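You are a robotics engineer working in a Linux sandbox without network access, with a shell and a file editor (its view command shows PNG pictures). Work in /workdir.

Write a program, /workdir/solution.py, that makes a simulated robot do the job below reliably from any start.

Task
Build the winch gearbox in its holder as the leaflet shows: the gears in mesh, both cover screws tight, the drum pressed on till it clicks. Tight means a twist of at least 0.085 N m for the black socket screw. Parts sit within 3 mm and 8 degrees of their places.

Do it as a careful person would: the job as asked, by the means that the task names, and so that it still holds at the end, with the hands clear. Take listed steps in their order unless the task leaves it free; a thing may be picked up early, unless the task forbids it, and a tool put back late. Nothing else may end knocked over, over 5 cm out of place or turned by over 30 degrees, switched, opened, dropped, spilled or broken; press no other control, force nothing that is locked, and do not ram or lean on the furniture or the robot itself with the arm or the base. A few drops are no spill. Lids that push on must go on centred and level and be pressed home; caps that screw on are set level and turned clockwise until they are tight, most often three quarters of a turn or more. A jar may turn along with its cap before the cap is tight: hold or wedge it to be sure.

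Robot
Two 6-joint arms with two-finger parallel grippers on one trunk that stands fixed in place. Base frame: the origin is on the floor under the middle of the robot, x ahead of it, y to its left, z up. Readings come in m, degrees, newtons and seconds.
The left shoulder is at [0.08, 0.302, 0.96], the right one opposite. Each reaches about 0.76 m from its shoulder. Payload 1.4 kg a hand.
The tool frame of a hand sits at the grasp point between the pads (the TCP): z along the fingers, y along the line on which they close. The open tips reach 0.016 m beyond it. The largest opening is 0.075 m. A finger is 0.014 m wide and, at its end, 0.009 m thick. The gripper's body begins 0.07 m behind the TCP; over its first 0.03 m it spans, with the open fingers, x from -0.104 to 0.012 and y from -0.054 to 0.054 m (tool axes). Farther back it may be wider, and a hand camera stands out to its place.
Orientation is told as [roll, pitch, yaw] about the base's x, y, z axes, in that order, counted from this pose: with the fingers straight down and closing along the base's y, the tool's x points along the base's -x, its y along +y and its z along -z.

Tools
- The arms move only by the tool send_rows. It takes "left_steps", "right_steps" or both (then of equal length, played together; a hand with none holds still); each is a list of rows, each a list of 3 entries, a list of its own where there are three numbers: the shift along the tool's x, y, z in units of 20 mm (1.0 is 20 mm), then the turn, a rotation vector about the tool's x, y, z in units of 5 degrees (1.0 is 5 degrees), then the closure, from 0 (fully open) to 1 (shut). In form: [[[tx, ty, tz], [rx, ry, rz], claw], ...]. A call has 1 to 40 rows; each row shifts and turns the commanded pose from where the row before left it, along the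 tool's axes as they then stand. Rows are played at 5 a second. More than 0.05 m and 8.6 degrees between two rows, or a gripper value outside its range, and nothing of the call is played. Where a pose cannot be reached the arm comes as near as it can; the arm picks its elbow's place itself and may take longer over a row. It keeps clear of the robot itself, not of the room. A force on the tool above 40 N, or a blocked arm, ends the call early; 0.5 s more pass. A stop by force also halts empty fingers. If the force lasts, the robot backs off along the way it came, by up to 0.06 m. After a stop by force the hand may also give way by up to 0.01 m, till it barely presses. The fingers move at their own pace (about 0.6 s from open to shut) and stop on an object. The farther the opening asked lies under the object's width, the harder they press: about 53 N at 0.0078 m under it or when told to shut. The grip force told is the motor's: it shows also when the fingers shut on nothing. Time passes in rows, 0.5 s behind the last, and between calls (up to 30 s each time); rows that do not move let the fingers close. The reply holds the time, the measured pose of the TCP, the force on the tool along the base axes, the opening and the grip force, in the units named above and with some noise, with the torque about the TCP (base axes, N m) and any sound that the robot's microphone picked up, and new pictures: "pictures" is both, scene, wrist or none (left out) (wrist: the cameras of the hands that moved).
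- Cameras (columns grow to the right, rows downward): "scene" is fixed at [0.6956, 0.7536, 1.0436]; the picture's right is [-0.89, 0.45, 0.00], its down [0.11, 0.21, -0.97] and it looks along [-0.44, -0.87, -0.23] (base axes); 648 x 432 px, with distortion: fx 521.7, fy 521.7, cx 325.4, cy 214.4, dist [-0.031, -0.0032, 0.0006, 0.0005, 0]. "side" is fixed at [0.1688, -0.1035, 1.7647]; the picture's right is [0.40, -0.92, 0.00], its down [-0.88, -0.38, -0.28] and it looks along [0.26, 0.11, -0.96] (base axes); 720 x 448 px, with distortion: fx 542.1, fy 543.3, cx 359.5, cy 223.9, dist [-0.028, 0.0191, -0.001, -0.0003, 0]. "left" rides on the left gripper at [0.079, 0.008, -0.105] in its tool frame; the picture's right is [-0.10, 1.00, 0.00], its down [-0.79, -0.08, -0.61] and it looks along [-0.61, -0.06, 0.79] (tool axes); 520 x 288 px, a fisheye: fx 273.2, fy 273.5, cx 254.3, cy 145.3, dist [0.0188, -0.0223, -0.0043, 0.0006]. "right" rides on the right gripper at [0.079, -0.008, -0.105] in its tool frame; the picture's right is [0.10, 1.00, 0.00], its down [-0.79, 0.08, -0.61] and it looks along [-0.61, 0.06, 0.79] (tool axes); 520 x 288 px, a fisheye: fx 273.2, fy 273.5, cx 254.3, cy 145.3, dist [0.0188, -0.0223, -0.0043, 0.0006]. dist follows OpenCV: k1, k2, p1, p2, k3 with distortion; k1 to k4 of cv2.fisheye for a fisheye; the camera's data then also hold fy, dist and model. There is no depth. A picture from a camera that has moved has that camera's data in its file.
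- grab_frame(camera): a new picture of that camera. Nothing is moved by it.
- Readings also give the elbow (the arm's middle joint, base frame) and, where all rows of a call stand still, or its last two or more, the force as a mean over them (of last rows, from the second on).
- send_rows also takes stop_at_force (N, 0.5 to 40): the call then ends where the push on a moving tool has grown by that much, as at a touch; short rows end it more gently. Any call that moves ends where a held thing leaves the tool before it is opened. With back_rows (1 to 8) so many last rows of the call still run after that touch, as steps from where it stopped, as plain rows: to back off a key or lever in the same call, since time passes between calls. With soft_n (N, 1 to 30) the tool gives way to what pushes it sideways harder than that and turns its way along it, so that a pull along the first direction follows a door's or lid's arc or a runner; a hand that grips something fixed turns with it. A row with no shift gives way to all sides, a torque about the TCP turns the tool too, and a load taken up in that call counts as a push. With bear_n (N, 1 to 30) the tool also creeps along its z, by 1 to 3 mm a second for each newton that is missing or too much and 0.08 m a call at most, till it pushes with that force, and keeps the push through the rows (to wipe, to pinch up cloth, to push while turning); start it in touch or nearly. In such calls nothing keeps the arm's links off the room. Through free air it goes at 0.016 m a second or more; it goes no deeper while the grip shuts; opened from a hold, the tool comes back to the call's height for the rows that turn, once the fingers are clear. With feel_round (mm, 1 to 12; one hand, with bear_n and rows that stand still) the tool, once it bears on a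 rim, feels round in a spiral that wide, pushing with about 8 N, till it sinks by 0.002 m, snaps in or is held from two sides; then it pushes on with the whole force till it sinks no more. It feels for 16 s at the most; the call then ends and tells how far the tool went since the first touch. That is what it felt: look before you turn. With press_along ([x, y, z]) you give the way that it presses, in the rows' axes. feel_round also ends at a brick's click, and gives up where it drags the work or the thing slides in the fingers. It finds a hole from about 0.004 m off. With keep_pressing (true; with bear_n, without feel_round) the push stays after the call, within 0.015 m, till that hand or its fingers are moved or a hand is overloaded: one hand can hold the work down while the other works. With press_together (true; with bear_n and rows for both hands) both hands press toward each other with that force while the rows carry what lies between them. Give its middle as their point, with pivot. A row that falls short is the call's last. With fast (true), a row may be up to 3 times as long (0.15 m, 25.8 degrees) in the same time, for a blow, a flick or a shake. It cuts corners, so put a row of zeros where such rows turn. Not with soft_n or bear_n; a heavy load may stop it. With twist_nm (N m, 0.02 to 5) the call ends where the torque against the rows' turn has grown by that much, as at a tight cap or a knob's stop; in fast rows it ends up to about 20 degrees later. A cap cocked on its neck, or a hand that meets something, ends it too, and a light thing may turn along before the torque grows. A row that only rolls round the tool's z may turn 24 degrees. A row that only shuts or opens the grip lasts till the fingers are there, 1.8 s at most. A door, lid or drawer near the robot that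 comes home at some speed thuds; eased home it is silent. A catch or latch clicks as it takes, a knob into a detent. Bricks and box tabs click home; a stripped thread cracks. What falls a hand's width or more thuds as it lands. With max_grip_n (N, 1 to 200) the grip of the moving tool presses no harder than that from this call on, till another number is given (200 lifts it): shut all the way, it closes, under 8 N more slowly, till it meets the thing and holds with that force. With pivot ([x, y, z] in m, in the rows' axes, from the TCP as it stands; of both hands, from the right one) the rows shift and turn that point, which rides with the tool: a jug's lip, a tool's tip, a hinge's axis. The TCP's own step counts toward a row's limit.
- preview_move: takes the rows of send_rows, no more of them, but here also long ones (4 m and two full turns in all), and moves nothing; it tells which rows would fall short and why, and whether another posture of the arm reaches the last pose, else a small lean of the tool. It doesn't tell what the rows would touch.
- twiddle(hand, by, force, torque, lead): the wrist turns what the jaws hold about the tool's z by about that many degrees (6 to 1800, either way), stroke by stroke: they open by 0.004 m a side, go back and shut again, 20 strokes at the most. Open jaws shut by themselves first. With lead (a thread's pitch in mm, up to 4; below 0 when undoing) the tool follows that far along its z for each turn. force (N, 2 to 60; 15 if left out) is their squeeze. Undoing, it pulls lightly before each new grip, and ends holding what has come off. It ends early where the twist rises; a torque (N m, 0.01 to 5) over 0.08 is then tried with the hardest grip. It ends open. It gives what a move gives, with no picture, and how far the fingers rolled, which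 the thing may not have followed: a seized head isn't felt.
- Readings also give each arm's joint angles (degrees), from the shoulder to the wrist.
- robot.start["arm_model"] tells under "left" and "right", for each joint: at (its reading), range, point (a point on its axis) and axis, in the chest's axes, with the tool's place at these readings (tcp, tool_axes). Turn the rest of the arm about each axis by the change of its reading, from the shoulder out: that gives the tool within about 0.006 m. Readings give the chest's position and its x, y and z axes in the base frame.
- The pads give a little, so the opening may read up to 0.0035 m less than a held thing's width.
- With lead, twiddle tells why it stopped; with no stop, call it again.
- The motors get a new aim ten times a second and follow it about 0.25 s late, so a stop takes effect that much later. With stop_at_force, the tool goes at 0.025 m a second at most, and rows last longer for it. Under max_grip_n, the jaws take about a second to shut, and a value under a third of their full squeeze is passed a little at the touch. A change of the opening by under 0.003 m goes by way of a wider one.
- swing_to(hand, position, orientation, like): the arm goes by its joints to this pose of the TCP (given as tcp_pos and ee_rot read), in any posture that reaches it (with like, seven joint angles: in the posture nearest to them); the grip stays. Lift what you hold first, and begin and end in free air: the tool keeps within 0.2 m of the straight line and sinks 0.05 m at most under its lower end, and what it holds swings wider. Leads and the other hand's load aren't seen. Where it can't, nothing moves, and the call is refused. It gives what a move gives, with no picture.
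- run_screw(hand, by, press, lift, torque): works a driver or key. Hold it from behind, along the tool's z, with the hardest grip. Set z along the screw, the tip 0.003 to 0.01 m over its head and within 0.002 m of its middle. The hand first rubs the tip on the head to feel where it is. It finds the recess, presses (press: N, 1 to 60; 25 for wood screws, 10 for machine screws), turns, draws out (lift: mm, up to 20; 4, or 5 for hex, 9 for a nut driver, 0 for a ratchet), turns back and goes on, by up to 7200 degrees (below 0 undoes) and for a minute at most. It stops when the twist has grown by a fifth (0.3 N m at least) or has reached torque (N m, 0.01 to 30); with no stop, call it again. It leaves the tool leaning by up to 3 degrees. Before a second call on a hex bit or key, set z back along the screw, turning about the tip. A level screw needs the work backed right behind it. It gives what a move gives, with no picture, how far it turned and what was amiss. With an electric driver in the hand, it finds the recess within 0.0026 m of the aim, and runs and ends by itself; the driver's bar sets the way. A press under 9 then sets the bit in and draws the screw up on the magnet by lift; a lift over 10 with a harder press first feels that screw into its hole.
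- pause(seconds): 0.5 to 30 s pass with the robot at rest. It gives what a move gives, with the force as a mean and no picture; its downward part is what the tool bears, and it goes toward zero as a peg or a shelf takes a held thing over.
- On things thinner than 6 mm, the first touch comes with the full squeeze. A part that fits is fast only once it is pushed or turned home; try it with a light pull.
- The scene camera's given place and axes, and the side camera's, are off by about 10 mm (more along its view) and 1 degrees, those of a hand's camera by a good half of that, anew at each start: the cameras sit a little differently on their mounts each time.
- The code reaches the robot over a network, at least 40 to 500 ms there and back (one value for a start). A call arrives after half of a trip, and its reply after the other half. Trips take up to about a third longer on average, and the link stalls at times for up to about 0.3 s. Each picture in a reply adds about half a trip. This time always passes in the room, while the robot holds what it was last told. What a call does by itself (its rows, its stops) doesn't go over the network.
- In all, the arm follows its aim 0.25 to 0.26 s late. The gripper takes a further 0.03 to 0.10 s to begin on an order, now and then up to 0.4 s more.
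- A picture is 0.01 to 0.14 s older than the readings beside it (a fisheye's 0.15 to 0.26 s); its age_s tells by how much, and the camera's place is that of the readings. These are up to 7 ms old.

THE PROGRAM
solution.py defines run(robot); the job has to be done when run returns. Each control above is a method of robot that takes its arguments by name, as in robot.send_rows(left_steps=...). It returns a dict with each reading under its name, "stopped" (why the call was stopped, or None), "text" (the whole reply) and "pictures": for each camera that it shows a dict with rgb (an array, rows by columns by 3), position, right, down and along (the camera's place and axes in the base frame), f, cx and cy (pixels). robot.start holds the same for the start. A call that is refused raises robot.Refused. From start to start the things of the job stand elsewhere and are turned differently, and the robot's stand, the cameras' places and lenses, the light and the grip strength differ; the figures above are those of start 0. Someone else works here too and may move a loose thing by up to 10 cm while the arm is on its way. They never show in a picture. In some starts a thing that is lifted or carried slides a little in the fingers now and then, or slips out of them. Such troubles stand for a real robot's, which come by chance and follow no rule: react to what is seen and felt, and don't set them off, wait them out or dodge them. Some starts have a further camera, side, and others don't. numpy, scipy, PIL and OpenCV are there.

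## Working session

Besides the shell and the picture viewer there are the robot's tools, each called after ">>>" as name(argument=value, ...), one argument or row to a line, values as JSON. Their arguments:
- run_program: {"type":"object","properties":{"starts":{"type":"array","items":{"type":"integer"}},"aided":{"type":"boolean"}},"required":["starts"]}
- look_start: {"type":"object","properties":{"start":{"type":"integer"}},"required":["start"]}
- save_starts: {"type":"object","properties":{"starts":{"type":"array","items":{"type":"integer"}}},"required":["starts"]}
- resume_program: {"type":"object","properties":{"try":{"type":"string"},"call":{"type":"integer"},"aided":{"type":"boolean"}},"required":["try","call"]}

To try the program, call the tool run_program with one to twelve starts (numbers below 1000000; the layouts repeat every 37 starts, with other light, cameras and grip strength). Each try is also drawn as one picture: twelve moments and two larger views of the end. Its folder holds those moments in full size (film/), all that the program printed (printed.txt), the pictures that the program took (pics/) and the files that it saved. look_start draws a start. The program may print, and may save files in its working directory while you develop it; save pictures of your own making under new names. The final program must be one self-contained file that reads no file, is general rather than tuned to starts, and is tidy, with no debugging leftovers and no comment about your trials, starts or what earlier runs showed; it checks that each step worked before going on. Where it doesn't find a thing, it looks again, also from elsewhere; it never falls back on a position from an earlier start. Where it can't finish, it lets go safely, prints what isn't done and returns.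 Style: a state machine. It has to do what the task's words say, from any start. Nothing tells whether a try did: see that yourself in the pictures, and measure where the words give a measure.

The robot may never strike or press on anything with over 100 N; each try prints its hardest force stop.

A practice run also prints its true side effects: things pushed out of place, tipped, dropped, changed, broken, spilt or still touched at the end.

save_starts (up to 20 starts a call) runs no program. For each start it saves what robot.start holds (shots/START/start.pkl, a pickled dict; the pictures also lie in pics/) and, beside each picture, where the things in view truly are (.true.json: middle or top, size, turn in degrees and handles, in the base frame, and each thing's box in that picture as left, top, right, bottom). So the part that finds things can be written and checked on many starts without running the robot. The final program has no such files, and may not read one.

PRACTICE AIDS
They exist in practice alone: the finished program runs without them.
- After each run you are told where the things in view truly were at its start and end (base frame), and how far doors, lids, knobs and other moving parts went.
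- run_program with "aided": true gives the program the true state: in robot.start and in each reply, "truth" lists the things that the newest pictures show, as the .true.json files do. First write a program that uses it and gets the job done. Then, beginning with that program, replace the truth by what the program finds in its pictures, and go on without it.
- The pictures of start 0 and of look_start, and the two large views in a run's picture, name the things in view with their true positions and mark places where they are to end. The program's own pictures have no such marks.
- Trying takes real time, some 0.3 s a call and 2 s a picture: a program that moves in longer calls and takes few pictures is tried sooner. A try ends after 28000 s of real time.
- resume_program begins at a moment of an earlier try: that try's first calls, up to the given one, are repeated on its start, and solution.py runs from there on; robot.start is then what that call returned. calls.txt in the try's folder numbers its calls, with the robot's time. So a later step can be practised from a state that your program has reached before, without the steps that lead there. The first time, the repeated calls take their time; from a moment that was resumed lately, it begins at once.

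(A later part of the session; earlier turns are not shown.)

```bash
cd /workdir; cat src/a_geom.py src/b_shot.py
```

```text
"""Builds the winch gearbox in its holder, in the order of the leaflet.

The hand cameras find their own place from the grid of the cutting mat, and
that corrects the arms' readings. Each part is found by its colour, measured
by its edges, carried on a path that is checked against a model of the table
top, put in by sight and touch, and looked at again before the next step.
Lengths are in metres, angles in degrees unless a name says otherwise.
"""
import functools

import cv2
import numpy as np
from scipy.spatial.transform import Rotation

MM = 0.001
TABLE = 0.740                       # height of the table top
MAT = TABLE + 0.5 * MM              # height of the cutting mat's face
GRID = 0.020                        # pitch of the lines on the mat
UP = np.array([0.0, 0.0, 1.0])
HANDS = ('left', 'right')
SIDE = {'left': 1.0, 'right': -1.0}


class Trouble(Exception):
    """A step did not go as it should; the text says what was seen or felt."""


# --------------------------------------------------------------------------
# Poses
# --------------------------------------------------------------------------

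def norm(v):
    return np.linalg.norm(v, axis=-1)


def unit(v):
    return v / (norm(v)[..., None] + 1e-12)


def turn(rotvec):
    return cv2.Rodrigues(np.asarray(rotvec, float))[0]


def rotvec(R):
    return Rotation.from_matrix(R).as_rotvec()


def angle_between(A, B):
    return np.degrees(np.arccos(np.clip((np.trace(A.T @ B) - 1) / 2, -1, 1)))


def wrap(angle, period=360.0):
    return (angle + period / 2) % period - period / 2


def spin(yaw):
    return turn(UP * np.radians(yaw))


def attitude(yaw, tilt, roll=0.0):
    """Tool axes: the fingers lean by tilt from straight down toward the heading yaw."""
    lean = turn([0, -np.radians(tilt), 0]) @ turn([np.radians(roll), 0, 0])
    return spin(yaw) @ lean @ np.diag([-1.0, 1.0, -1.0])


def at(xy, z):
    return np.array([xy[0], xy[1], z], float)


class Pose:
    """A frame: its origin p, and its axes as the columns of R."""

    def __init__(self, p, R=None):
        self.p = np.array(p, float)
        self.R = np.eye(3) if R is None else np.array(R, float)

    def __matmul__(self, other):
        if isinstance(other, Pose):
            return Pose(self.p + self.R @ other.p, self.R @ other.R)
        return np.asarray(other) @ self.R.T + self.p

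    def inv(self):
        return Pose(-self.R.T @ self.p, self.R.T)

    def shifted(self, shift):
        return Pose(self.p + shift, self.R)

    def nudged(self, step):
        """Turned about its origin by step[:3] (radians) and shifted by step[3:]."""
        return Pose(self.p + step[3:], turn(step[:3]) @ self.R)

    def minus(self, other):
        return np.r_[rotvec(self.R @ other.R.T), self.p - other.p]

    def toward(self, other, share):
        return self.nudged(other.minus(self) * share)

    @property
    def yaw(self):
        """Heading of a tool frame, told by its closing axis."""
        return np.degrees(np.arctan2(-self.R[0, 1], self.R[1, 1]))

    @property
    def tilt(self):
        return np.degrees(np.arctan2(-self.R[2, 0], -self.R[2, 2]))


# --------------------------------------------------------------------------
# Pictures
# --------------------------------------------------------------------------

def sample(image, uv):
    return cv2.remap(image, uv[..., 0].astype(np.float32), uv[..., 1].astype(np.float32),
                     cv2.INTER_CUBIC, borderMode=cv2.BORDER_REPLICATE)


def disc(radius):
    return cv2.getStructuringElement(cv2.MORPH_ELLIPSE, (2 * radius + 1,) * 2)


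def grown(mask, radius):
    change = cv2.dilate if radius > 0 else cv2.erode
    return change(mask.astype(np.uint8), disc(abs(radius))) > 0


def camera_pose(picture):
    u, _, v = np.linalg.svd(np.array([picture['right'], picture['down'], picture['along']]).T)
    return Pose(picture['position'], u @ v)


class Shot:
    """A picture of a hand camera, with its fisheye lens and its place."""

    def __init__(self, picture, pose):
        self.rgb = picture['rgb'].astype(np.float32)
        self.focal = np.array([picture['f'], picture.get('fy', picture['f'])])
        self.centre = np.array([picture['cx'], picture['cy']])
        self.dist = np.array(picture['dist'], float)
        self.pose = pose
        self.tool = None
        self.located = False
        self.hidden = np.zeros(self.rgb.shape[:2], bool)
        self.mat_colour = np.array([62.0, 104.0, 92.0])

    def labels(self):
        mat = mat_mask(self.rgb) & ~self.hidden
        if mat.sum() > 3000:
            self.mat_colour = np.median(self.rgb[mat], 0)
        return colour_labels(self.rgb, self.mat_colour)

    def coloured(self, *names):
        return np.array([name in names for name in COLOURS])[self.labels] & ~self.hidden

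    def bend(self, theta):
        k, t = self.dist, theta * theta
        return 1 + t * (k[0] + t * (k[1] + t * (k[2] + t * k[3])))

    def project(self, points):
        local = (np.asarray(points) - self.pose.p) @ self.pose.R
        r = norm(local[..., :2]) + 1e-12
        theta = np.minimum(np.arctan2(r, local[..., 2]), 1.4)
        return local[..., :2] * (theta * self.bend(theta) / r)[..., None] * self.focal + self.centre

    def rays(self, uv):
        """Directions in the camera's own axes."""
        m = (np.asarray(uv, float) - self.centre) / self.focal
        theta = r = norm(m) + 1e-12
        for _ in range(6):
            theta = r / self.bend(theta)
        return np.concatenate([m * (np.sin(theta) / r)[..., None], np.cos(theta)[..., None]], -1)

    def on_level(self, uv, z):
        d = self.rays(uv) @ self.pose.R.T
        return self.pose.p + d * ((z - self.pose.p[2]) / np.minimum(d[..., 2], -0.02))[..., None]

    def shows(self, uv, margin=3):
        """Which pixels lie in the picture and not behind the gripper."""
        h, w = self.hidden.shape
        u, v = np.rint(uv[..., 0]).astype(int), np.rint(uv[..., 1]).astype(int)
        inside = (u >= margin) & (u < w - margin) & (v >= margin) & (v < h - margin)
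        return inside & ~self.hidden[np.clip(v, 0, h - 1), np.clip(u, 0, w - 1)]

    def paint(self, solids):
        """Mask of convex solids, each given by points on it."""
        mask = np.zeros(self.hidden.shape, np.uint8)
        for points in solids:
            hull = cv2.convexHull(np.rint(self.project(points) * 8).astype(np.int32))
            cv2.fillConvexPoly(mask, hull, 1, shift=3)
        return mask > 0

    def across(self, points, tangents):
        """Pixels of points on edges, and the directions across those edges."""
        uv = self.project(points)
        along = unit(self.project(points + tangents * 1e-4) - uv)
        return uv, np.c_[along[:, 1], -along[:, 0]]

    def edges(self, uv, normals, reach, image=None, sign=0):
        """Offset along each normal to the clearest edge within reach, and its contrast."""
        image = self.rgb if image is None else image
        t = np.arange(-reach - 1, reach + 1.01, 0.5)
        line = uv[:, None] + normals[:, None] * t[None, :, None]
        aside = np.c_[-normals[:, 1], normals[:, 0]][:, None]
        strip = sum(sample(image, line + aside * a) for a in (-0.8, 0, 0.8)) / 3
        step = (strip[:, 2:] - strip[:, :-2]).reshape(len(uv), len(t) - 2, -1)
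        size = norm(step) * (step.sum(2) * np.reshape(sign, (-1, 1)) >= 0)
        i = np.argmax(size[:, 1:-1] * np.exp(-(t[2:-2] / reach) ** 2 / 2), 1) + 1
        a, b, c = (size[np.arange(len(i)), i + k] for k in (-1, 0, 1))
        peak = np.clip((a - c) / np.minimum(a - 2 * b + c, -1e-6), -1, 1) / 4
        return t[1:-1][i] + peak, b * (b >= a) * (b >= c)


def mat_mask(rgb):
    r, g, b = cv2.split(cv2.GaussianBlur(rgb, (0, 0), 1.0) + 2)
    return (g > 1.15 * r) & (g > 0.93 * b) & (g > 30) & (b > 0.55 * g)


# Colours relative to the mat's: log of red over green, log of blue over green, log of the
# brightness; then how much each of these varies.
COLOURS = {
    'mat': (0.03, 0.00, 0.00, 0.08, 0.04, 0.35),
    'table': (0.62, -0.14, 0.40, 0.07, 0.06, 0.35),
    'beech': (0.69, -0.31, 0.25, 0.06, 0.08, 0.45),
    'glass': (0.26, 0.12, 0.12, 0.07, 0.035, 0.20),
    'white': (0.46, 0.07, 0.55, 0.07, 0.05, 0.50),
    'grey': (0.46, 0.17, -0.25, 0.07, 0.06, 0.25),
    'black': (0.30, 0.12, -1.30, 0.25, 0.15, 0.42),
    'bronze': (0.75, -0.70, -0.10, 0.13, 0.28, 0.60),
    'orange': (1.07, -0.60, 0.00, 0.12, 0.25, 0.50),
    'red': (1.45, 0.07, -0.10, 0.20, 0.10, 0.50),
    'blue': (0.05, 0.80, 0.00, 0.14, 0.15, 0.50),
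    'purple': (0.69, 0.66, 0.30, 0.10, 0.17, 0.45),
}


def colour_labels(rgb, mat_colour):
    """For each pixel, the number of the likeliest of COLOURS."""
    r, g, b = cv2.split(np.log((cv2.GaussianBlur(rgb, (0, 0), 0.7) + 3) / np.float32(mat_colour + 3)))
    features = (r - g, b - g, (r + g + b) / 3)
    costs = [sum(((f - c[k]) / c[k + 3]) ** 2 + 2 * np.log(c[k + 3]) for k, f in enumerate(features))
             for c in COLOURS.values()]
    return np.argmin(costs, 0).astype(np.uint8)


def grid_points(shot):
    """Pixels on the mat's lines, and the directions across those lines."""
    on_mat = grown(mat_mask(shot.rgb) & ~shot.hidden, -3)
    on_mat[:3] = on_mat[-3:] = on_mat[:, :3] = on_mat[:, -3:] = False
    light = cv2.GaussianBlur(np.log(shot.rgb @ np.float32([0.4, 0.4, 0.2]) + 8), (0, 0), 1.1)
    gx, gy, xx, yy, xy = (cv2.Sobel(light, cv2.CV_32F, a, b) / (8 if a + b == 1 else 4)
                          for a, b in ((1, 0), (0, 1), (2, 0), (0, 2), (1, 1)))
    half = np.hypot((xx - yy) / 2, xy)
    sharp, flat = (xx + yy) / 2 - half, (xx + yy) / 2 + half
    angle = np.arctan2(-2 * xy, yy - xx) / 2
    t = -(gx * np.cos(angle) + gy * np.sin(angle)) / np.minimum(sharp, -1e-6)
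    du, dv = t * np.cos(angle), t * np.sin(angle)
    ridge = on_mat & (sharp < -0.006) & (abs(du) < 0.55) & (abs(dv) < 0.55) & (abs(flat) < -0.6 * sharp)
    weight = np.where(on_mat & (sharp < 0), sharp * sharp, 0)
    c, s = (cv2.GaussianBlur(weight * f(2 * angle), (0, 0), 1.8)[ridge] for f in (np.cos, np.sin))
    v, u = np.nonzero(ridge)
    angle = np.arctan2(s, c) / 2
    return np.c_[u + du[ridge], v + dv[ridge]], np.c_[np.cos(angle), np.sin(angle)]


def locate_on_grid(shot, sigma):
    """The camera's pose that puts the mat's lines on multiples of GRID, and its covariance.

    sigma is how far off shot.pose may be (three radians, three metres). The fit starts on a
    patch and grows from there. None if the lines do not agree on a pose.
    """
    uv, normals = grid_points(shot)
    prior = shot.pose
    spots = shot.on_level(uv, MAT)
    run = unit(shot.on_level(uv + normals[:, ::-1] * [-1, 1], MAT) - spots)
    keep = (norm(spots - prior.p) < 0.4) & (unit(spots - prior.p)[:, 2] < -0.3) & (abs(run).max(1) > 0.93)
    if keep.sum() < 120:
        return None
    uv, normals, spots, run = uv[keep], normals[keep], spots[keep], run[keep]
    rays, axis = shot.rays(uv), (abs(run[:, 0]) > abs(run[:, 1])).astype(int)
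    rows = np.arange(len(uv))
    pixel = abs((shot.on_level(uv + normals, MAT) - spots)[rows, axis]) + 1e-5
    stiffness = np.diag(1 / np.square(sigma))

    seeds = spots[::max(1, len(spots) // 60)]
    patches = norm(spots[None] - seeds[:, None]) < 0.035
    waves = np.array([(patches & (axis == k)) @ np.exp(2j * np.pi * spots[:, k] / GRID) for k in (0, 1)])
    merit = abs(waves).min(0)
    best = None
    for _ in range(5):
        seed = np.argmax(merit)
        merit[norm(seeds - seeds[seed]) < 0.04] *= 0.3
        pose = prior.shifted(at(-np.angle(waves[:, seed]) * GRID / 2 / np.pi, 0))
        away = norm(spots - seeds[seed])
        for radius in (35, 35, 45, 55, 70, 85, 100, 130, 170, 220, 500, 999, 999, 999, 999):
            d = rays @ pose.R.T
            arm = d * ((MAT - pose.p[2]) / d[:, 2])[:, None]
            miss = wrap((pose.p + arm)[rows, axis], GRID) / pixel
            slope = np.eye(3)[axis] - np.outer(d[rows, axis] / d[:, 2], UP)
            J = np.c_[np.cross(arm, slope), slope] / pixel[:, None]
            scale = 0.7 if radius == 999 else np.maximum(2 * MM / pixel, 0.7)
            weight = (away < radius * MM) / (1 + (miss / scale) ** 2) ** 2
            H = (J.T * weight) @ J + stiffness
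            pose = pose.nudged(-np.linalg.solve(H, J.T @ (weight * miss) + stiffness @ pose.minus(prior)))
        share = np.mean(abs(miss) < 0.7)
        if best is None or share > best[0]:
            best = share, pose, np.linalg.inv(H)
        if share > 0.8:
            break
    share, pose, covariance = best
    if share < 0.6:
        return None
    return pose.shifted(at(-np.round((pose.p - prior.p) / GRID) * GRID, 0)), covariance


# --------------------------------------------------------------------------
# The gripper's shape, in the tool frame
# --------------------------------------------------------------------------

OPENING = 0.075
TIP = 12.5 * MM                     # how far the fingertips reach beyond the TCP
BACK = 7 * MM                       # the fingers' face toward the camera
FINGER_Z = np.array([12.5, 4.5, -3.5, -11.5, -19.5, -33.5, -48.5, -59, -72]) * MM
FINGER_THICK = np.array([2.06, 3.47, 4.92, 6.23, 9.05, 15.0, 21.2, 26, 27]) * MM
FINGER_FRONT = np.array([[7, -0.7, 12.5], [-3.5, -0.66, 12.5], [-13.85, -0.48, 2.5], [-22.5, -0.12, -7.5],
                         [-31.4, 0.54, -17.5], [-40.8, 1.2, -27.5], [-68, 2, -47], [-104, 3, -57],
                         [-104, 3, -72]]) * MM


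def finger_outline(width):
    """Points and tangents on the outline of both open fingers, as their camera sees it."""
    def outer(z):
        return np.c_[np.full(len(z), BACK), np.interp(-z, -FINGER_Z, FINGER_THICK), z]

    def front(s):
        return np.array([np.interp(s, range(len(FINGER_FRONT)), c) for c in FINGER_FRONT.T]).T

    z, s = np.linspace(11, -48, 30) * MM, np.linspace(0.2, 5, 25)
    points = np.r_[outer(z), front(s), [[BACK, 0.7 * MM, TIP]] * 3] + [0, width / 2, 0]
    tangents = unit(np.r_[outer(z - MM) - outer(z + MM), front(s - 0.05) - front(s + 0.05), [[0, 1, 0]] * 3])
    return np.r_[points, points * [1, -1, 1]], np.r_[tangents, -tangents * [1, -1, 1]]


def finger_sections(width):
    """The four corners of each finger at each height of FINGER_Z."""
    front = np.interp(-FINGER_Z, -FINGER_FRONT[1:, 2], FINGER_FRONT[1:, 0])
    one = np.array([[[x, width / 2 + y, z] for x in (BACK, f) for y in (-0.6 * MM, t)]
                    for z, t, f in zip(FINGER_Z, FINGER_THICK, front)])
    return one, one * [1, -1, 1]


def gripper_mask(shot, tool, width):
    solids = [tool @ finger[k:k + 2].reshape(-1, 3)
              for finger in finger_sections(width) for k in range(len(FINGER_Z) - 1)]
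    solids += [tool @ np.array([[x, y + dy, z] for x in (0.012, -0.104) for dy in (0, 0.02)
                                for z in (-0.064, -0.09)]) for y in np.arange(-0.07, 0.06, 0.02)]
    return grown(shot.paint(solids), 2)


def camera_on_tool(pictures, nominal, width):
    """Where the camera truly sits on the tool, from the fingers' outline in its pictures."""
    points, tangents = finger_outline(width)
    shots = [Shot(picture, nominal) for picture in pictures]
    view = shots[0]
    light = np.mean([cv2.GaussianBlur(np.log(s.rgb.max(2) + 10), (0, 0), 2) for s in shots], 0)

    def contrast(shift):
        view.pose = nominal.shifted(shift)
        uv, normals = view.across(points, tangents)
        outside, inside = sample(light, np.stack([uv + 3 * normals, uv - 3 * normals]))
        return np.clip(outside - inside, -0.4, 0.4).sum()

    steps = np.arange(-12, 13) * 2 * MM
    shifts = np.stack(np.meshgrid(steps, steps[4:-4], steps), -1).reshape(-1, 3)
    pose = nominal.shifted(max(shifts[norm(shifts) < 0.028], key=contrast))
    stiffness = np.diag(1 / np.square([0.007] * 3 + [0.008] * 3))
    for reach in (6, 4, 3, 2, 2, 2):
        view.pose = pose
        uv, normals = view.across(points, tangents)
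        J = np.zeros((len(uv), 6))
        for k in range(6):
            view.pose = pose.nudged(np.eye(6)[k] * 1e-5)
            J[:, k] = ((view.project(points) - uv) * normals).sum(1) / 1e-5
        H, g = stiffness.copy(), -stiffness @ pose.minus(nominal)
        for shot in shots:
            offset, strength = shot.edges(uv, normals, reach, sign=1)
            weight = np.clip(strength / 20, 0, 1) ** 2 / (1 + (offset * 4 / reach) ** 2) * 8 / len(shots)
            H += (J.T * weight) @ J
            g += J.T @ (weight * offset)
        pose = pose.nudged(np.linalg.solve(H, g))
    return pose
```

```bash
cd /workdir; cat src/c_arm.py
```

```text
# --------------------------------------------------------------------------
# The arms
# --------------------------------------------------------------------------

UPPER_ARM, FOREARM, WRIST_LINK = 0.264, 0.2522, 0.074
WRIST_IN_TOOL = np.array([-0.044, 0.0, -0.1663])
ELBOW_CRANK = 13.76
BEAM_CORNER = np.array([0.14, 0.85])        # x and z of the front top edge of the robot's trunk
HAND_BALLS = np.array([[0.073, 0, -0.122, 0.039], [-0.036, 0, -0.049, 0.09]])


def arm_base(hand):
    return np.array([0.06, 0.3 * SIDE[hand], 0.96])


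def posture(hand, pose):
    """Points on the six joint axes, those axes, and how far the pose is within reach.

    The last is a length: the least of what is left of the arm's stretch, of the room before
    the trunk and of the joints' ranges, with a degree counted as two millimetres.
    """
    base, wrist, fingers = arm_base(hand), pose @ WRIST_IN_TOOL, pose.R[:, 2]
    out = unit(at(wrist - base, 0))
    pitch = np.array([-out[1], out[0], 0.0])
    link = unit(fingers - pitch * (fingers @ pitch))
    shoulder, knuckle = base + 0.02 * out, wrist - WRIST_LINK * link
    span = norm(knuckle - shoulder)
    reach = min(span, UPPER_ARM + FOREARM - 1e-5)
    upper = (np.arctan2((knuckle - shoulder) @ out, knuckle[2] - shoulder[2])
             - np.arccos(min(1, (UPPER_ARM ** 2 + reach ** 2 - FOREARM ** 2) / (2 * UPPER_ARM * reach))))
    bend = np.arccos((reach ** 2 - UPPER_ARM ** 2 - FOREARM ** 2) / (2 * UPPER_ARM * FOREARM))
    elbow = shoulder + UPPER_ARM * (np.sin(upper) * out + np.cos(upper) * UP)
    swivel = np.cross(pitch, link)
    elbow_angle = np.degrees(bend) + ELBOW_CRANK
    wrist_angle = wrap(np.degrees(np.arctan2(link @ out, link[2]) - upper) - elbow_angle)
    roll_angle = np.degrees(np.arccos(np.clip(swivel @ pose.R[:, 0], -1, 1)))
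    beam = norm(np.maximum((pose @ HAND_BALLS[:, :3])[:, ::2] - BEAM_CORNER, 0)) - HAND_BALLS[:, 3]
    spare = min(UPPER_ARM + FOREARM - span, beam.min(),
                2 * MM * min(170 - elbow_angle, 88 - abs(wrist_angle), 118 - roll_angle))
    return (np.array([base, shoulder, elbow, knuckle, wrist, wrist]),
            np.array([UP, pitch, pitch, pitch, swivel, fingers]), spare)


class Correction:
    """Maps the pose that an arm reads to its true pose over the mat; learnt from pictures.

    Its terms are six joint offsets, the sag of four joints under their load, and a small
    turn and shift of the tool and a shift of the base.
    """
    MEAN = np.r_[np.zeros(6), np.radians([0.02, 0.15, 0.5, 0.4]), np.zeros(9)]
    SIGMA = np.r_[np.radians([0.5, 0.5, 0.8, 1.6, 1.5, 1.5, 0.03, 0.12, 0.2, 0.3, 0.35, 0.35, 0.35]),
                  np.array([1.5, 1.5, 1.5, 20, 20, 2]) * MM]
    SCATTER = np.diag(np.square(np.r_[np.radians([0.18] * 3), [0.7 * MM] * 3]))

    def __init__(self, hand):
        self.hand = hand
        self.terms = self.MEAN.copy()
        self.covariance = np.diag(self.SIGMA ** 2)
        self.count = 0
        self.latest = None

    def model(self, read):
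        """The true pose by the terms alone, and how it changes with them."""
        points, axes, _ = posture(self.hand, read)
        masses = ((1.0, (points[1] + points[2]) / 2), (1.0, (points[2] + points[3]) / 2),
                  (0.45, 0.3 * points[3] + 0.7 * points[4]), (0.4, points[4]),
                  (0.7, read @ np.array([-0.04, 0, -0.1])))
        loads = np.array([sum(axes[j] @ np.cross(c - points[j], -9.81 * m * UP) for m, c in masses[j - 1:])
                          for j in range(1, 5)])
        angles = self.terms[:6] + np.r_[0, self.terms[6:10] * loads, 0]
        pose = read @ Pose(self.terms[13:16], turn(self.terms[10:13]))
        for point, axis, angle in zip(points[::-1], axes[::-1], angles[::-1]):
            R = turn(axis * angle)
            pose = Pose(point - R @ point, R) @ pose
        joints = np.r_[axes.T, np.cross(axes, pose.p - points).T]
        tool = np.kron(np.eye(2), pose.R)
        return pose.shifted(self.terms[16:]), np.c_[joints, joints[:, 1:5] * loads, tool, np.eye(6)[:, 3:]]

    def true(self, read):
        pose = self.model(read)[0]
        if self.latest is None:
            return pose
        where, rest = self.latest
        away = norm(read.p - where.p) + angle_between(read.R, where.R) * 2 * MM
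        return pose.nudged(rest * np.exp(-(away / 0.06) ** 2))

    def read(self, true):
        """The reading at which the tool truly has this pose."""
        pose = true
        for _ in range(4):
            pose = pose.nudged(true.minus(self.true(pose)))
        return pose

    def doubt(self, read):
        J = self.model(read)[1]
        return J @ self.covariance @ J.T + self.SCATTER

    def learn(self, read, seen, covariance):
        pose, J = self.model(read)
        spread = J @ self.covariance @ J.T + self.SCATTER + covariance
        miss = seen.minus(pose)
        surprise = miss @ np.linalg.solve(spread, miss)
        gain = self.covariance @ J.T @ np.linalg.inv(spread * max(1, surprise / 15))
        self.terms = self.terms + gain @ miss
        self.covariance = self.covariance - gain @ J @ self.covariance
        self.count += 1
        self.latest = read, seen.minus(self.model(read)[0])


class Arm:
    """One arm with its gripper and camera. All poses given to it and by it are true poses."""

    def __init__(self, robot, hand):
        self.robot, self.hand = robot, hand
        self.correction = Correction(hand)
        self.reply = robot.start
        self.aim = self.reading()
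        self.claw = 0.0
        picture = robot.start['pictures'][hand]
        self.nominal = self.reading().inv() @ camera_pose(picture)
        self.nominal.p = np.array([0.079, 0.008 * SIDE[hand], -0.105])
        self.mount = None

    def value(self, name):
        return self.reply[f'{self.hand}_{name}']

    def reading(self):
        roll, pitch, yaw = self.value('ee_rot')
        return Pose(self.value('tcp_pos'), attitude(yaw, -pitch, roll))

    @property
    def pose(self):
        return self.correction.true(self.reading())

    @property
    def width(self):
        return self.value('gripper_width')

    @property
    def force(self):
        return np.array(self.reply.get(f'{self.hand}_mean force', self.value('wrist_force')))

    def spare(self, pose):
        return posture(self.hand, self.correction.read(pose))[2]

    def rows(self, start, goal, step, swing=8.0):
        """Rows that lead straight from one commanded pose to another."""
        local = start.inv() @ goal
        twist = rotvec(local.R)
        count = int(np.ceil(max(norm(local.p) / step, np.degrees(norm(twist)) / swing, 1e-6)))
        return [[(turn(-twist * k / count) @ local.p / count / 0.02).tolist(),
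                 (np.degrees(twist) / count / 5).tolist(), self.claw] for k in range(count)]

    def still(self, count):
        return [[[0, 0, 0], [0, 0, 0], self.claw]] * count

    def send(self, rows, aim=None, **options):
        """Plays rows. aim is where they leave the command, if they all run as told."""
        for k in range(0, len(rows), 40):
            self.reply = self.robot.send_rows(**{f'{self.hand}_steps': rows[k:k + 40]}, **options)
            if self.reply['stopped']:
                break
        lost = aim is None or self.reply['stopped'] or 'out of reach' in self.reply['text']
        self.aim = self.reading() if lost else aim
        return self.reply

    def move(self, *poses, step=0.03, settle=0, **options):
        """Goes through the poses on straight lines, in free air."""
        rows, aim = [], self.aim
        for pose in poses:
            goal = self.correction.read(pose)
            rows += self.rows(aim, goal, step)
            aim = goal
        reply = self.send(rows + self.still(settle), aim, **options)
        now = self.reading()
        self.aim = self.aim.toward(now, 0.2 if norm(self.aim.p - now.p) < 4 * MM else 0.8)
        return reply

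    def shift(self, way, step=2 * MM, settle=0, **options):
        """Goes on by this way from where the command stands."""
        now = self.reading()
        true = self.correction.true(now)
        aim = self.aim.nudged(self.correction.read(true.shifted(way)).minus(now))
        return self.send(self.rows(self.aim, aim, step) + self.still(settle), aim, **options)

    def trim(self, pose, within=0.5 * MM, tries=3):
        """Takes out what the joints' friction has left of the way to the pose."""
        goal = self.correction.read(pose)
        for _ in range(tries):
            miss = goal.minus(self.reading())
            if norm(miss[3:]) < within and norm(miss[:3]) < np.radians(0.7):
                break
            aim = self.aim.nudged(miss * np.r_[[0.5] * 3, [0.8] * 3])
            self.send(self.rows(self.aim, aim, 0.01), aim)
            self.aim = aim

    def set_opening(self, width, **options):
        self.claw = float(np.clip(1 - width / OPENING, 0, 1))
        return self.send(self.still(2), self.aim, **options)

    def snap(self):
        return self.robot.grab_frame(camera=self.hand)['pictures'][self.hand]

    def look(self, picture=None):
        """A picture with the camera's true pose. What it tells is learnt by the correction."""
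        picture = picture or self.snap()
        read = camera_pose(picture) @ self.nominal.inv()
        tool = self.correction.true(read)
        shot = Shot(picture, tool @ self.mount)
        shot.hidden = gripper_mask(shot, tool, self.width)
        lever = np.eye(6)
        lever[3:, :3] = np.cross(np.eye(3), shot.pose.p - tool.p).T
        doubt = lever @ self.correction.doubt(read) @ lever.T
        found = locate_on_grid(shot, 2.5 * np.sqrt(np.diag(doubt)))
        if found:
            shot.pose, covariance = found
            shot.located = True
            back = np.linalg.inv(lever)
            self.correction.learn(read, shot.pose @ self.mount.inv(), back @ covariance @ back.T)
        shot.tool = shot.pose @ self.mount.inv()
        return shot
```

```bash
cd /workdir; cat src/d_shapes.py src/e_relief.py
```

```text
# --------------------------------------------------------------------------
# The shapes of the parts, and fitting them to pictures
# --------------------------------------------------------------------------

def ring(radius, z, count=24, centre=(0.0, 0.0)):
    """Points and tangents on a level circle."""
    a = np.arange(count) * 2 * np.pi / count
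    return (at(centre, z) + radius * np.c_[np.cos(a), np.sin(a), 0 * a], np.c_[-np.sin(a), np.cos(a), 0 * a])


def line(a, b, count=8):
    """Points and tangents on a straight edge, without its ends."""
    a, b = np.array(a, float), np.array(b, float)
    return a + (b - a) * np.linspace(0.1, 0.9, count)[:, None], np.tile(unit(b - a), (count, 1))


def joined(edges):
    return np.concatenate([e[0] for e in edges]), np.concatenate([e[1] for e in edges])


class Round:
    """A part that is round about its upright axis, given in millimetres from its foot.

    steps are its cylinders (radius, bottom, top); teeth reach beyond those named in toothed.
    """

    def __init__(self, steps, bore=0.0, toothed=()):
        self.steps = np.array(steps, float) * MM
        self.bore = bore * MM
        self.outer = self.steps.copy()
        self.outer[list(toothed), 0] += 1.5 * MM
        self.height = self.steps[-1, 2]
        self.radius = self.outer[:, 0].max()

    def outline(self, eye):
        """The edges seen from eye, all in the part's own frame."""
        edges = [ring(self.bore, self.height)] if self.bore else []
        for r, low, high in self.steps:
            edges += [ring(r, z, 24 if r < 0.012 else 48) for z in (low, high)]
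            for side in (-1, 1):
                a = np.arctan2(eye[1], eye[0]) + side * np.arccos(min(1, r / norm(eye[:2])))
                flank = r * np.array([np.cos(a), np.sin(a)])
                edges.append(line(at(flank, low), at(flank, high), 1 + int((high - low) / (1.2 * MM))))
        points, tangents = joined(edges)
        d = eye - points
        seen = np.ones(len(points), bool)
        for r, low, high in self.steps:
            t0, t1 = np.sort([(z - points[:, 2]) / d[:, 2] for z in (low + 0.05 * MM, high - 0.05 * MM)], 0)
            t0 = np.maximum(t0, 0)
            t = np.clip(-(points * d)[:, :2].sum(1) / norm(d[:, :2]) ** 2, t0, t1)
            seen &= (t1 <= t0) | (norm((points + t[:, None] * d)[:, :2]) > r - 0.05 * MM)
        return points[seen], tangents[seen]

    def solids(self):
        """Points on each of its cylinders."""
        return [np.r_[ring(r, low)[0], ring(r, high)[0]] for r, low, high in self.steps]


SHAPES = {
    'bush': Round([(5.7, 0, 8), (8.4, 8, 13.5)], bore=3.1),
    'short shaft': Round([(3, 0, 43)]),
    'long shaft': Round([(3, 0, 58)]),
    'spacer': Round([(5.5, 0, 9)], bore=3.2),
    'orange gear': Round([(22.5, 0, 9), (7.5, 9, 18)], bore=3.1, toothed=(0, 1)),
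    'pinion': Round([(7.5, 0, 9), (5.4, 9, 18)], bore=3.0, toothed=(0,)),
    'blue gear': Round([(22.5, 0, 9)], bore=3.1, toothed=(0,)),
    'screw': Round([(2.8, 0, 10), (4.8, 10, 16)]),
    'drum': Round([(15, 0, 2), (8.5, 2, 20), (15, 20, 22)]),
}

# The case, in a frame on the table under its middle; its length runs along y.
CASE_HALF = np.array([27, 66]) * MM
FLOOR, POST_TOP = 16 * MM, 42 * MM
POST_HALF, POST_SPAN = 14 * MM, np.array([51, 65]) * MM
IN, MID, OUT = 38 * MM, 8 * MM, -22 * MM
SCREW_HOLES = (58 * MM, -58 * MM)


def case_outline(eye):
    w = CASE_HALF[0]
    edges = [ring(6 * MM, FLOOR, centre=(0, y)) for y in (IN, MID, OUT)]
    edges += [ring(2.75 * MM, POST_TOP, 16, (0, y)) for y in SCREW_HOLES]
    for s in (-1, 1):
        edges.append(line([s * w, -0.05, FLOOR], [s * w, 0.05, FLOOR], 30))
        for y in POST_SPAN * s:
            edges.append(line([-POST_HALF, y, POST_TOP], [POST_HALF, y, POST_TOP], 12))
        for x in (-POST_HALF, POST_HALF):
            edges.append(line([x, s * POST_SPAN[0], POST_TOP], [x, s * POST_SPAN[1], POST_TOP]))
    return joined(edges)


def freedom(turns=(0, 0, 0), shifts=(0, 0, 0), axes=np.eye(3)):
    """Covariance of a pose that may be off by these degrees and millimetres along the axes."""
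    B = np.kron(np.eye(2), axes)
    return B @ np.diag(np.square(np.r_[np.radians(turns), np.array(shifts) * MM] + 1e-6)) @ B.T


def align(shot, outline, pose, covariance, search=0):
    """The pose that lays an outline on the picture's edges, and the share of it found there.

    With search, the best of the shifts up to that many sigmas is taken as the start.
    """
    def edges_at(pose):
        points, tangents = outline(pose.inv() @ shot.pose.p)
        points = pose @ points
        uv, normals = shot.across(points, tangents @ pose.R.T)
        seen = shot.shows(uv)
        points, uv, normals = points[seen], uv[seen], normals[seen]
        slope = np.array([((shot.project(points + d * 1e-5) - uv) * normals).sum(1) for d in np.eye(3)]).T / 1e-5
        return uv, normals, np.c_[np.cross(points - pose.p, slope), slope]

    prior, stiffness = pose, np.linalg.inv(covariance)
    uv, normals, J = edges_at(pose)
    if len(uv) < 12:
        return pose, 0.0
    if search:
        pose = pose.shifted(best_shift(shot, pose, outline, covariance[3:, 3:] * search ** 2))
    for reach in (3, 2, 1.5, 1.5):
        uv, normals, J = edges_at(pose)
        if len(uv) < 12:
            return pose, 0.0
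        offset, contrast = shot.edges(uv, normals, reach)
        weight = 4 * np.clip(contrast / 12, 0, 1) ** 2 / (1 + (offset * 3 / reach) ** 2) ** 2
        H = (J.T * weight) @ J + stiffness
        pose = pose.nudged(np.linalg.solve(H, J.T @ (weight * offset) - stiffness @ pose.minus(prior)))
    return pose, float(np.mean((abs(offset) < 0.7) * np.clip(contrast / 10, 0, 1)))


def best_shift(shot, pose, outline, spread):
    """The shift within the ellipsoid spread at which the outline meets the most contrast."""
    points, tangents = outline(pose.inv() @ shot.pose.p)
    points = pose @ points
    normals = shot.across(points, tangents @ pose.R.T)[1]
    sizes, axes = np.linalg.eigh(spread)
    pixel = norm(pose.p - shot.pose.p) / shot.focal[0]
    counts = np.minimum(np.ceil(np.sqrt(sizes[1:]) / pixel / 1.2), 14).astype(int)
    grid = np.stack(np.meshgrid(*(np.linspace(-1, 1, 2 * n + 1) for n in counts)), -1).reshape(-1, 2)
    grid = grid[norm(grid) <= 1]
    shifts = (grid * np.sqrt(sizes[1:])) @ axes[:, 1:].T
    uv = shot.project(points + shifts[:, None])
    contrast = norm(sample(shot.rgb, uv + normals) - sample(shot.rgb, uv - normals))
    merit = (np.sqrt(np.minimum(contrast, 60)) * shot.shows(uv)).mean(1)
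    return shifts[np.argmax(merit * (1 - 0.1 * norm(grid) ** 2))]
# --------------------------------------------------------------------------
# Room for the gripper
# --------------------------------------------------------------------------

# What each finger touches with: boxes of (lower end, upper end, front, thickness), tool frame.
FINGER_BOXES = np.array([[15.8, 4.3, -6.5, 9.3], [4.3, -11.2, -33, 10.3], [-11.2, -13.4, -33, 16],
                         [-13.4, -33, -54, 18.3], [-33, -47, -83, 24], [-47, -70, -104, 27]]) * MM
HEEL = np.array([7.5, 0, 15.8]) * MM        # the fingertips' corner toward the camera
BODY_BOXES = np.array([[[-104, -54, -100], [12, 54, -70]], [[-80, -36, -200], [-8, 36, -100]],
                       [[0, -14, -135], [80, 14, -112]], [[68, -28, -145], [115, 28, -95]]]) * MM


def box_skin(low, high, step):
    """Points on the faces of a box."""
    counts = np.ceil((np.array(high) - low) / step).astype(int) + 1
    index = np.indices(counts).reshape(3, -1).T
    index = index[((index == 0) | (index == counts - 1)).any(1)]
    return low + index * (np.array(high) - low) / (counts - 1)


@functools.lru_cache(maxsize=None)
def gripper_skin(millimetres):
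    """Points on the gripper at this opening, and the room that each is to keep under it."""
    half = millimetres * MM / 2
    finger = [box_skin([front, half, top], [HEEL[0], half + thick, end], 4 * MM if end > -0.02 else 7 * MM)
              for end, top, front, thick in FINGER_BOXES]
    finger = np.concatenate(finger)
    points = np.concatenate([finger, finger * [1, -1, 1]] + [box_skin(*b, 9 * MM) for b in BODY_BOXES])
    return points, np.interp(-points[:, 2], np.array([-5, -4, 30, 70]) * MM, np.array([0, 1.5, 3, 8]) * MM)


def tips_at(point, R, ahead):
    """The tool's pose with the fingertips' heel level with point, and so far behind it."""
    return Pose(point + unit(at(R[:, 0], 0)) * ahead - R @ HEEL, R)


class Relief:
    """The height of everything on the table, in cells of a millimetre."""
    CORNER, SIZE = np.array([0.0, -0.55]), (900, 1150)
    MARGINS = (1, 2, 3, 5, 8, 12)

    def __init__(self, blocks):
        """blocks are pairs of a convex outline and the height of its top."""
        heights = np.zeros(self.SIZE, np.uint8)
        for outline, top in sorted(blocks, key=lambda block: block[1]):
            cells = np.rint((outline[:, :2] - self.CORNER)[:, ::-1] / MM * 8).astype(np.int32)
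            cv2.fillConvexPoly(heights, cells, int(min(255, round((top - TABLE) / MM))), shift=3)
        self.layers = {m: cv2.dilate(heights, disc(m)) for m in self.MARGINS}

    def under(self, points, margin):
        cells = np.rint((points[..., :2] - self.CORNER) / MM).astype(int)
        rows, columns = (np.clip(cells[..., k], 0, self.SIZE[k] - 1) for k in (0, 1))
        return TABLE + self.layers[margin][rows, columns] * MM

    def room(self, pose, *widths):
        """Millimetres that the gripper has to its sides at this pose, at each opening; 0 if none."""
        skins = [gripper_skin(round(w / MM)) for w in widths]
        points = pose @ np.concatenate([s[0] for s in skins])
        points[:, 2] -= np.concatenate([s[1] for s in skins])
        points = points[points[:, 2] < TABLE + 0.2]
        room = 0
        for margin in self.MARGINS:
            if (points[:, 2] < self.under(points, margin)).any():
                break
            room = margin
        return room

    def lift(self, pose, points):
        """How far the pose has to rise for the points, given in its frame, to pass over everything."""
        points = pose @ points
        return (self.under(points, self.MARGINS[-1]) - points[:, 2]).max()


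def slab(pose, half, top):
    return pose @ np.array([[x * half[0], y * half[1], 0] for x, y in ((-1, -1), (-1, 1), (1, 1), (1, -1))]), top


def column(xy, radius, top):
    return ring(radius, 0, 16, xy)[0], top


def case_blocks(case):
    posts = [slab(case @ Pose([0, s * POST_SPAN.mean(), 0]), (POST_HALF, np.ptp(POST_SPAN) / 2), TABLE + POST_TOP)
             for s in (-1, 1)]
    return posts + [slab(case, CASE_HALF, TABLE + FLOOR), slab(case, (0.037, 0.087), TABLE + 0.012)]
```

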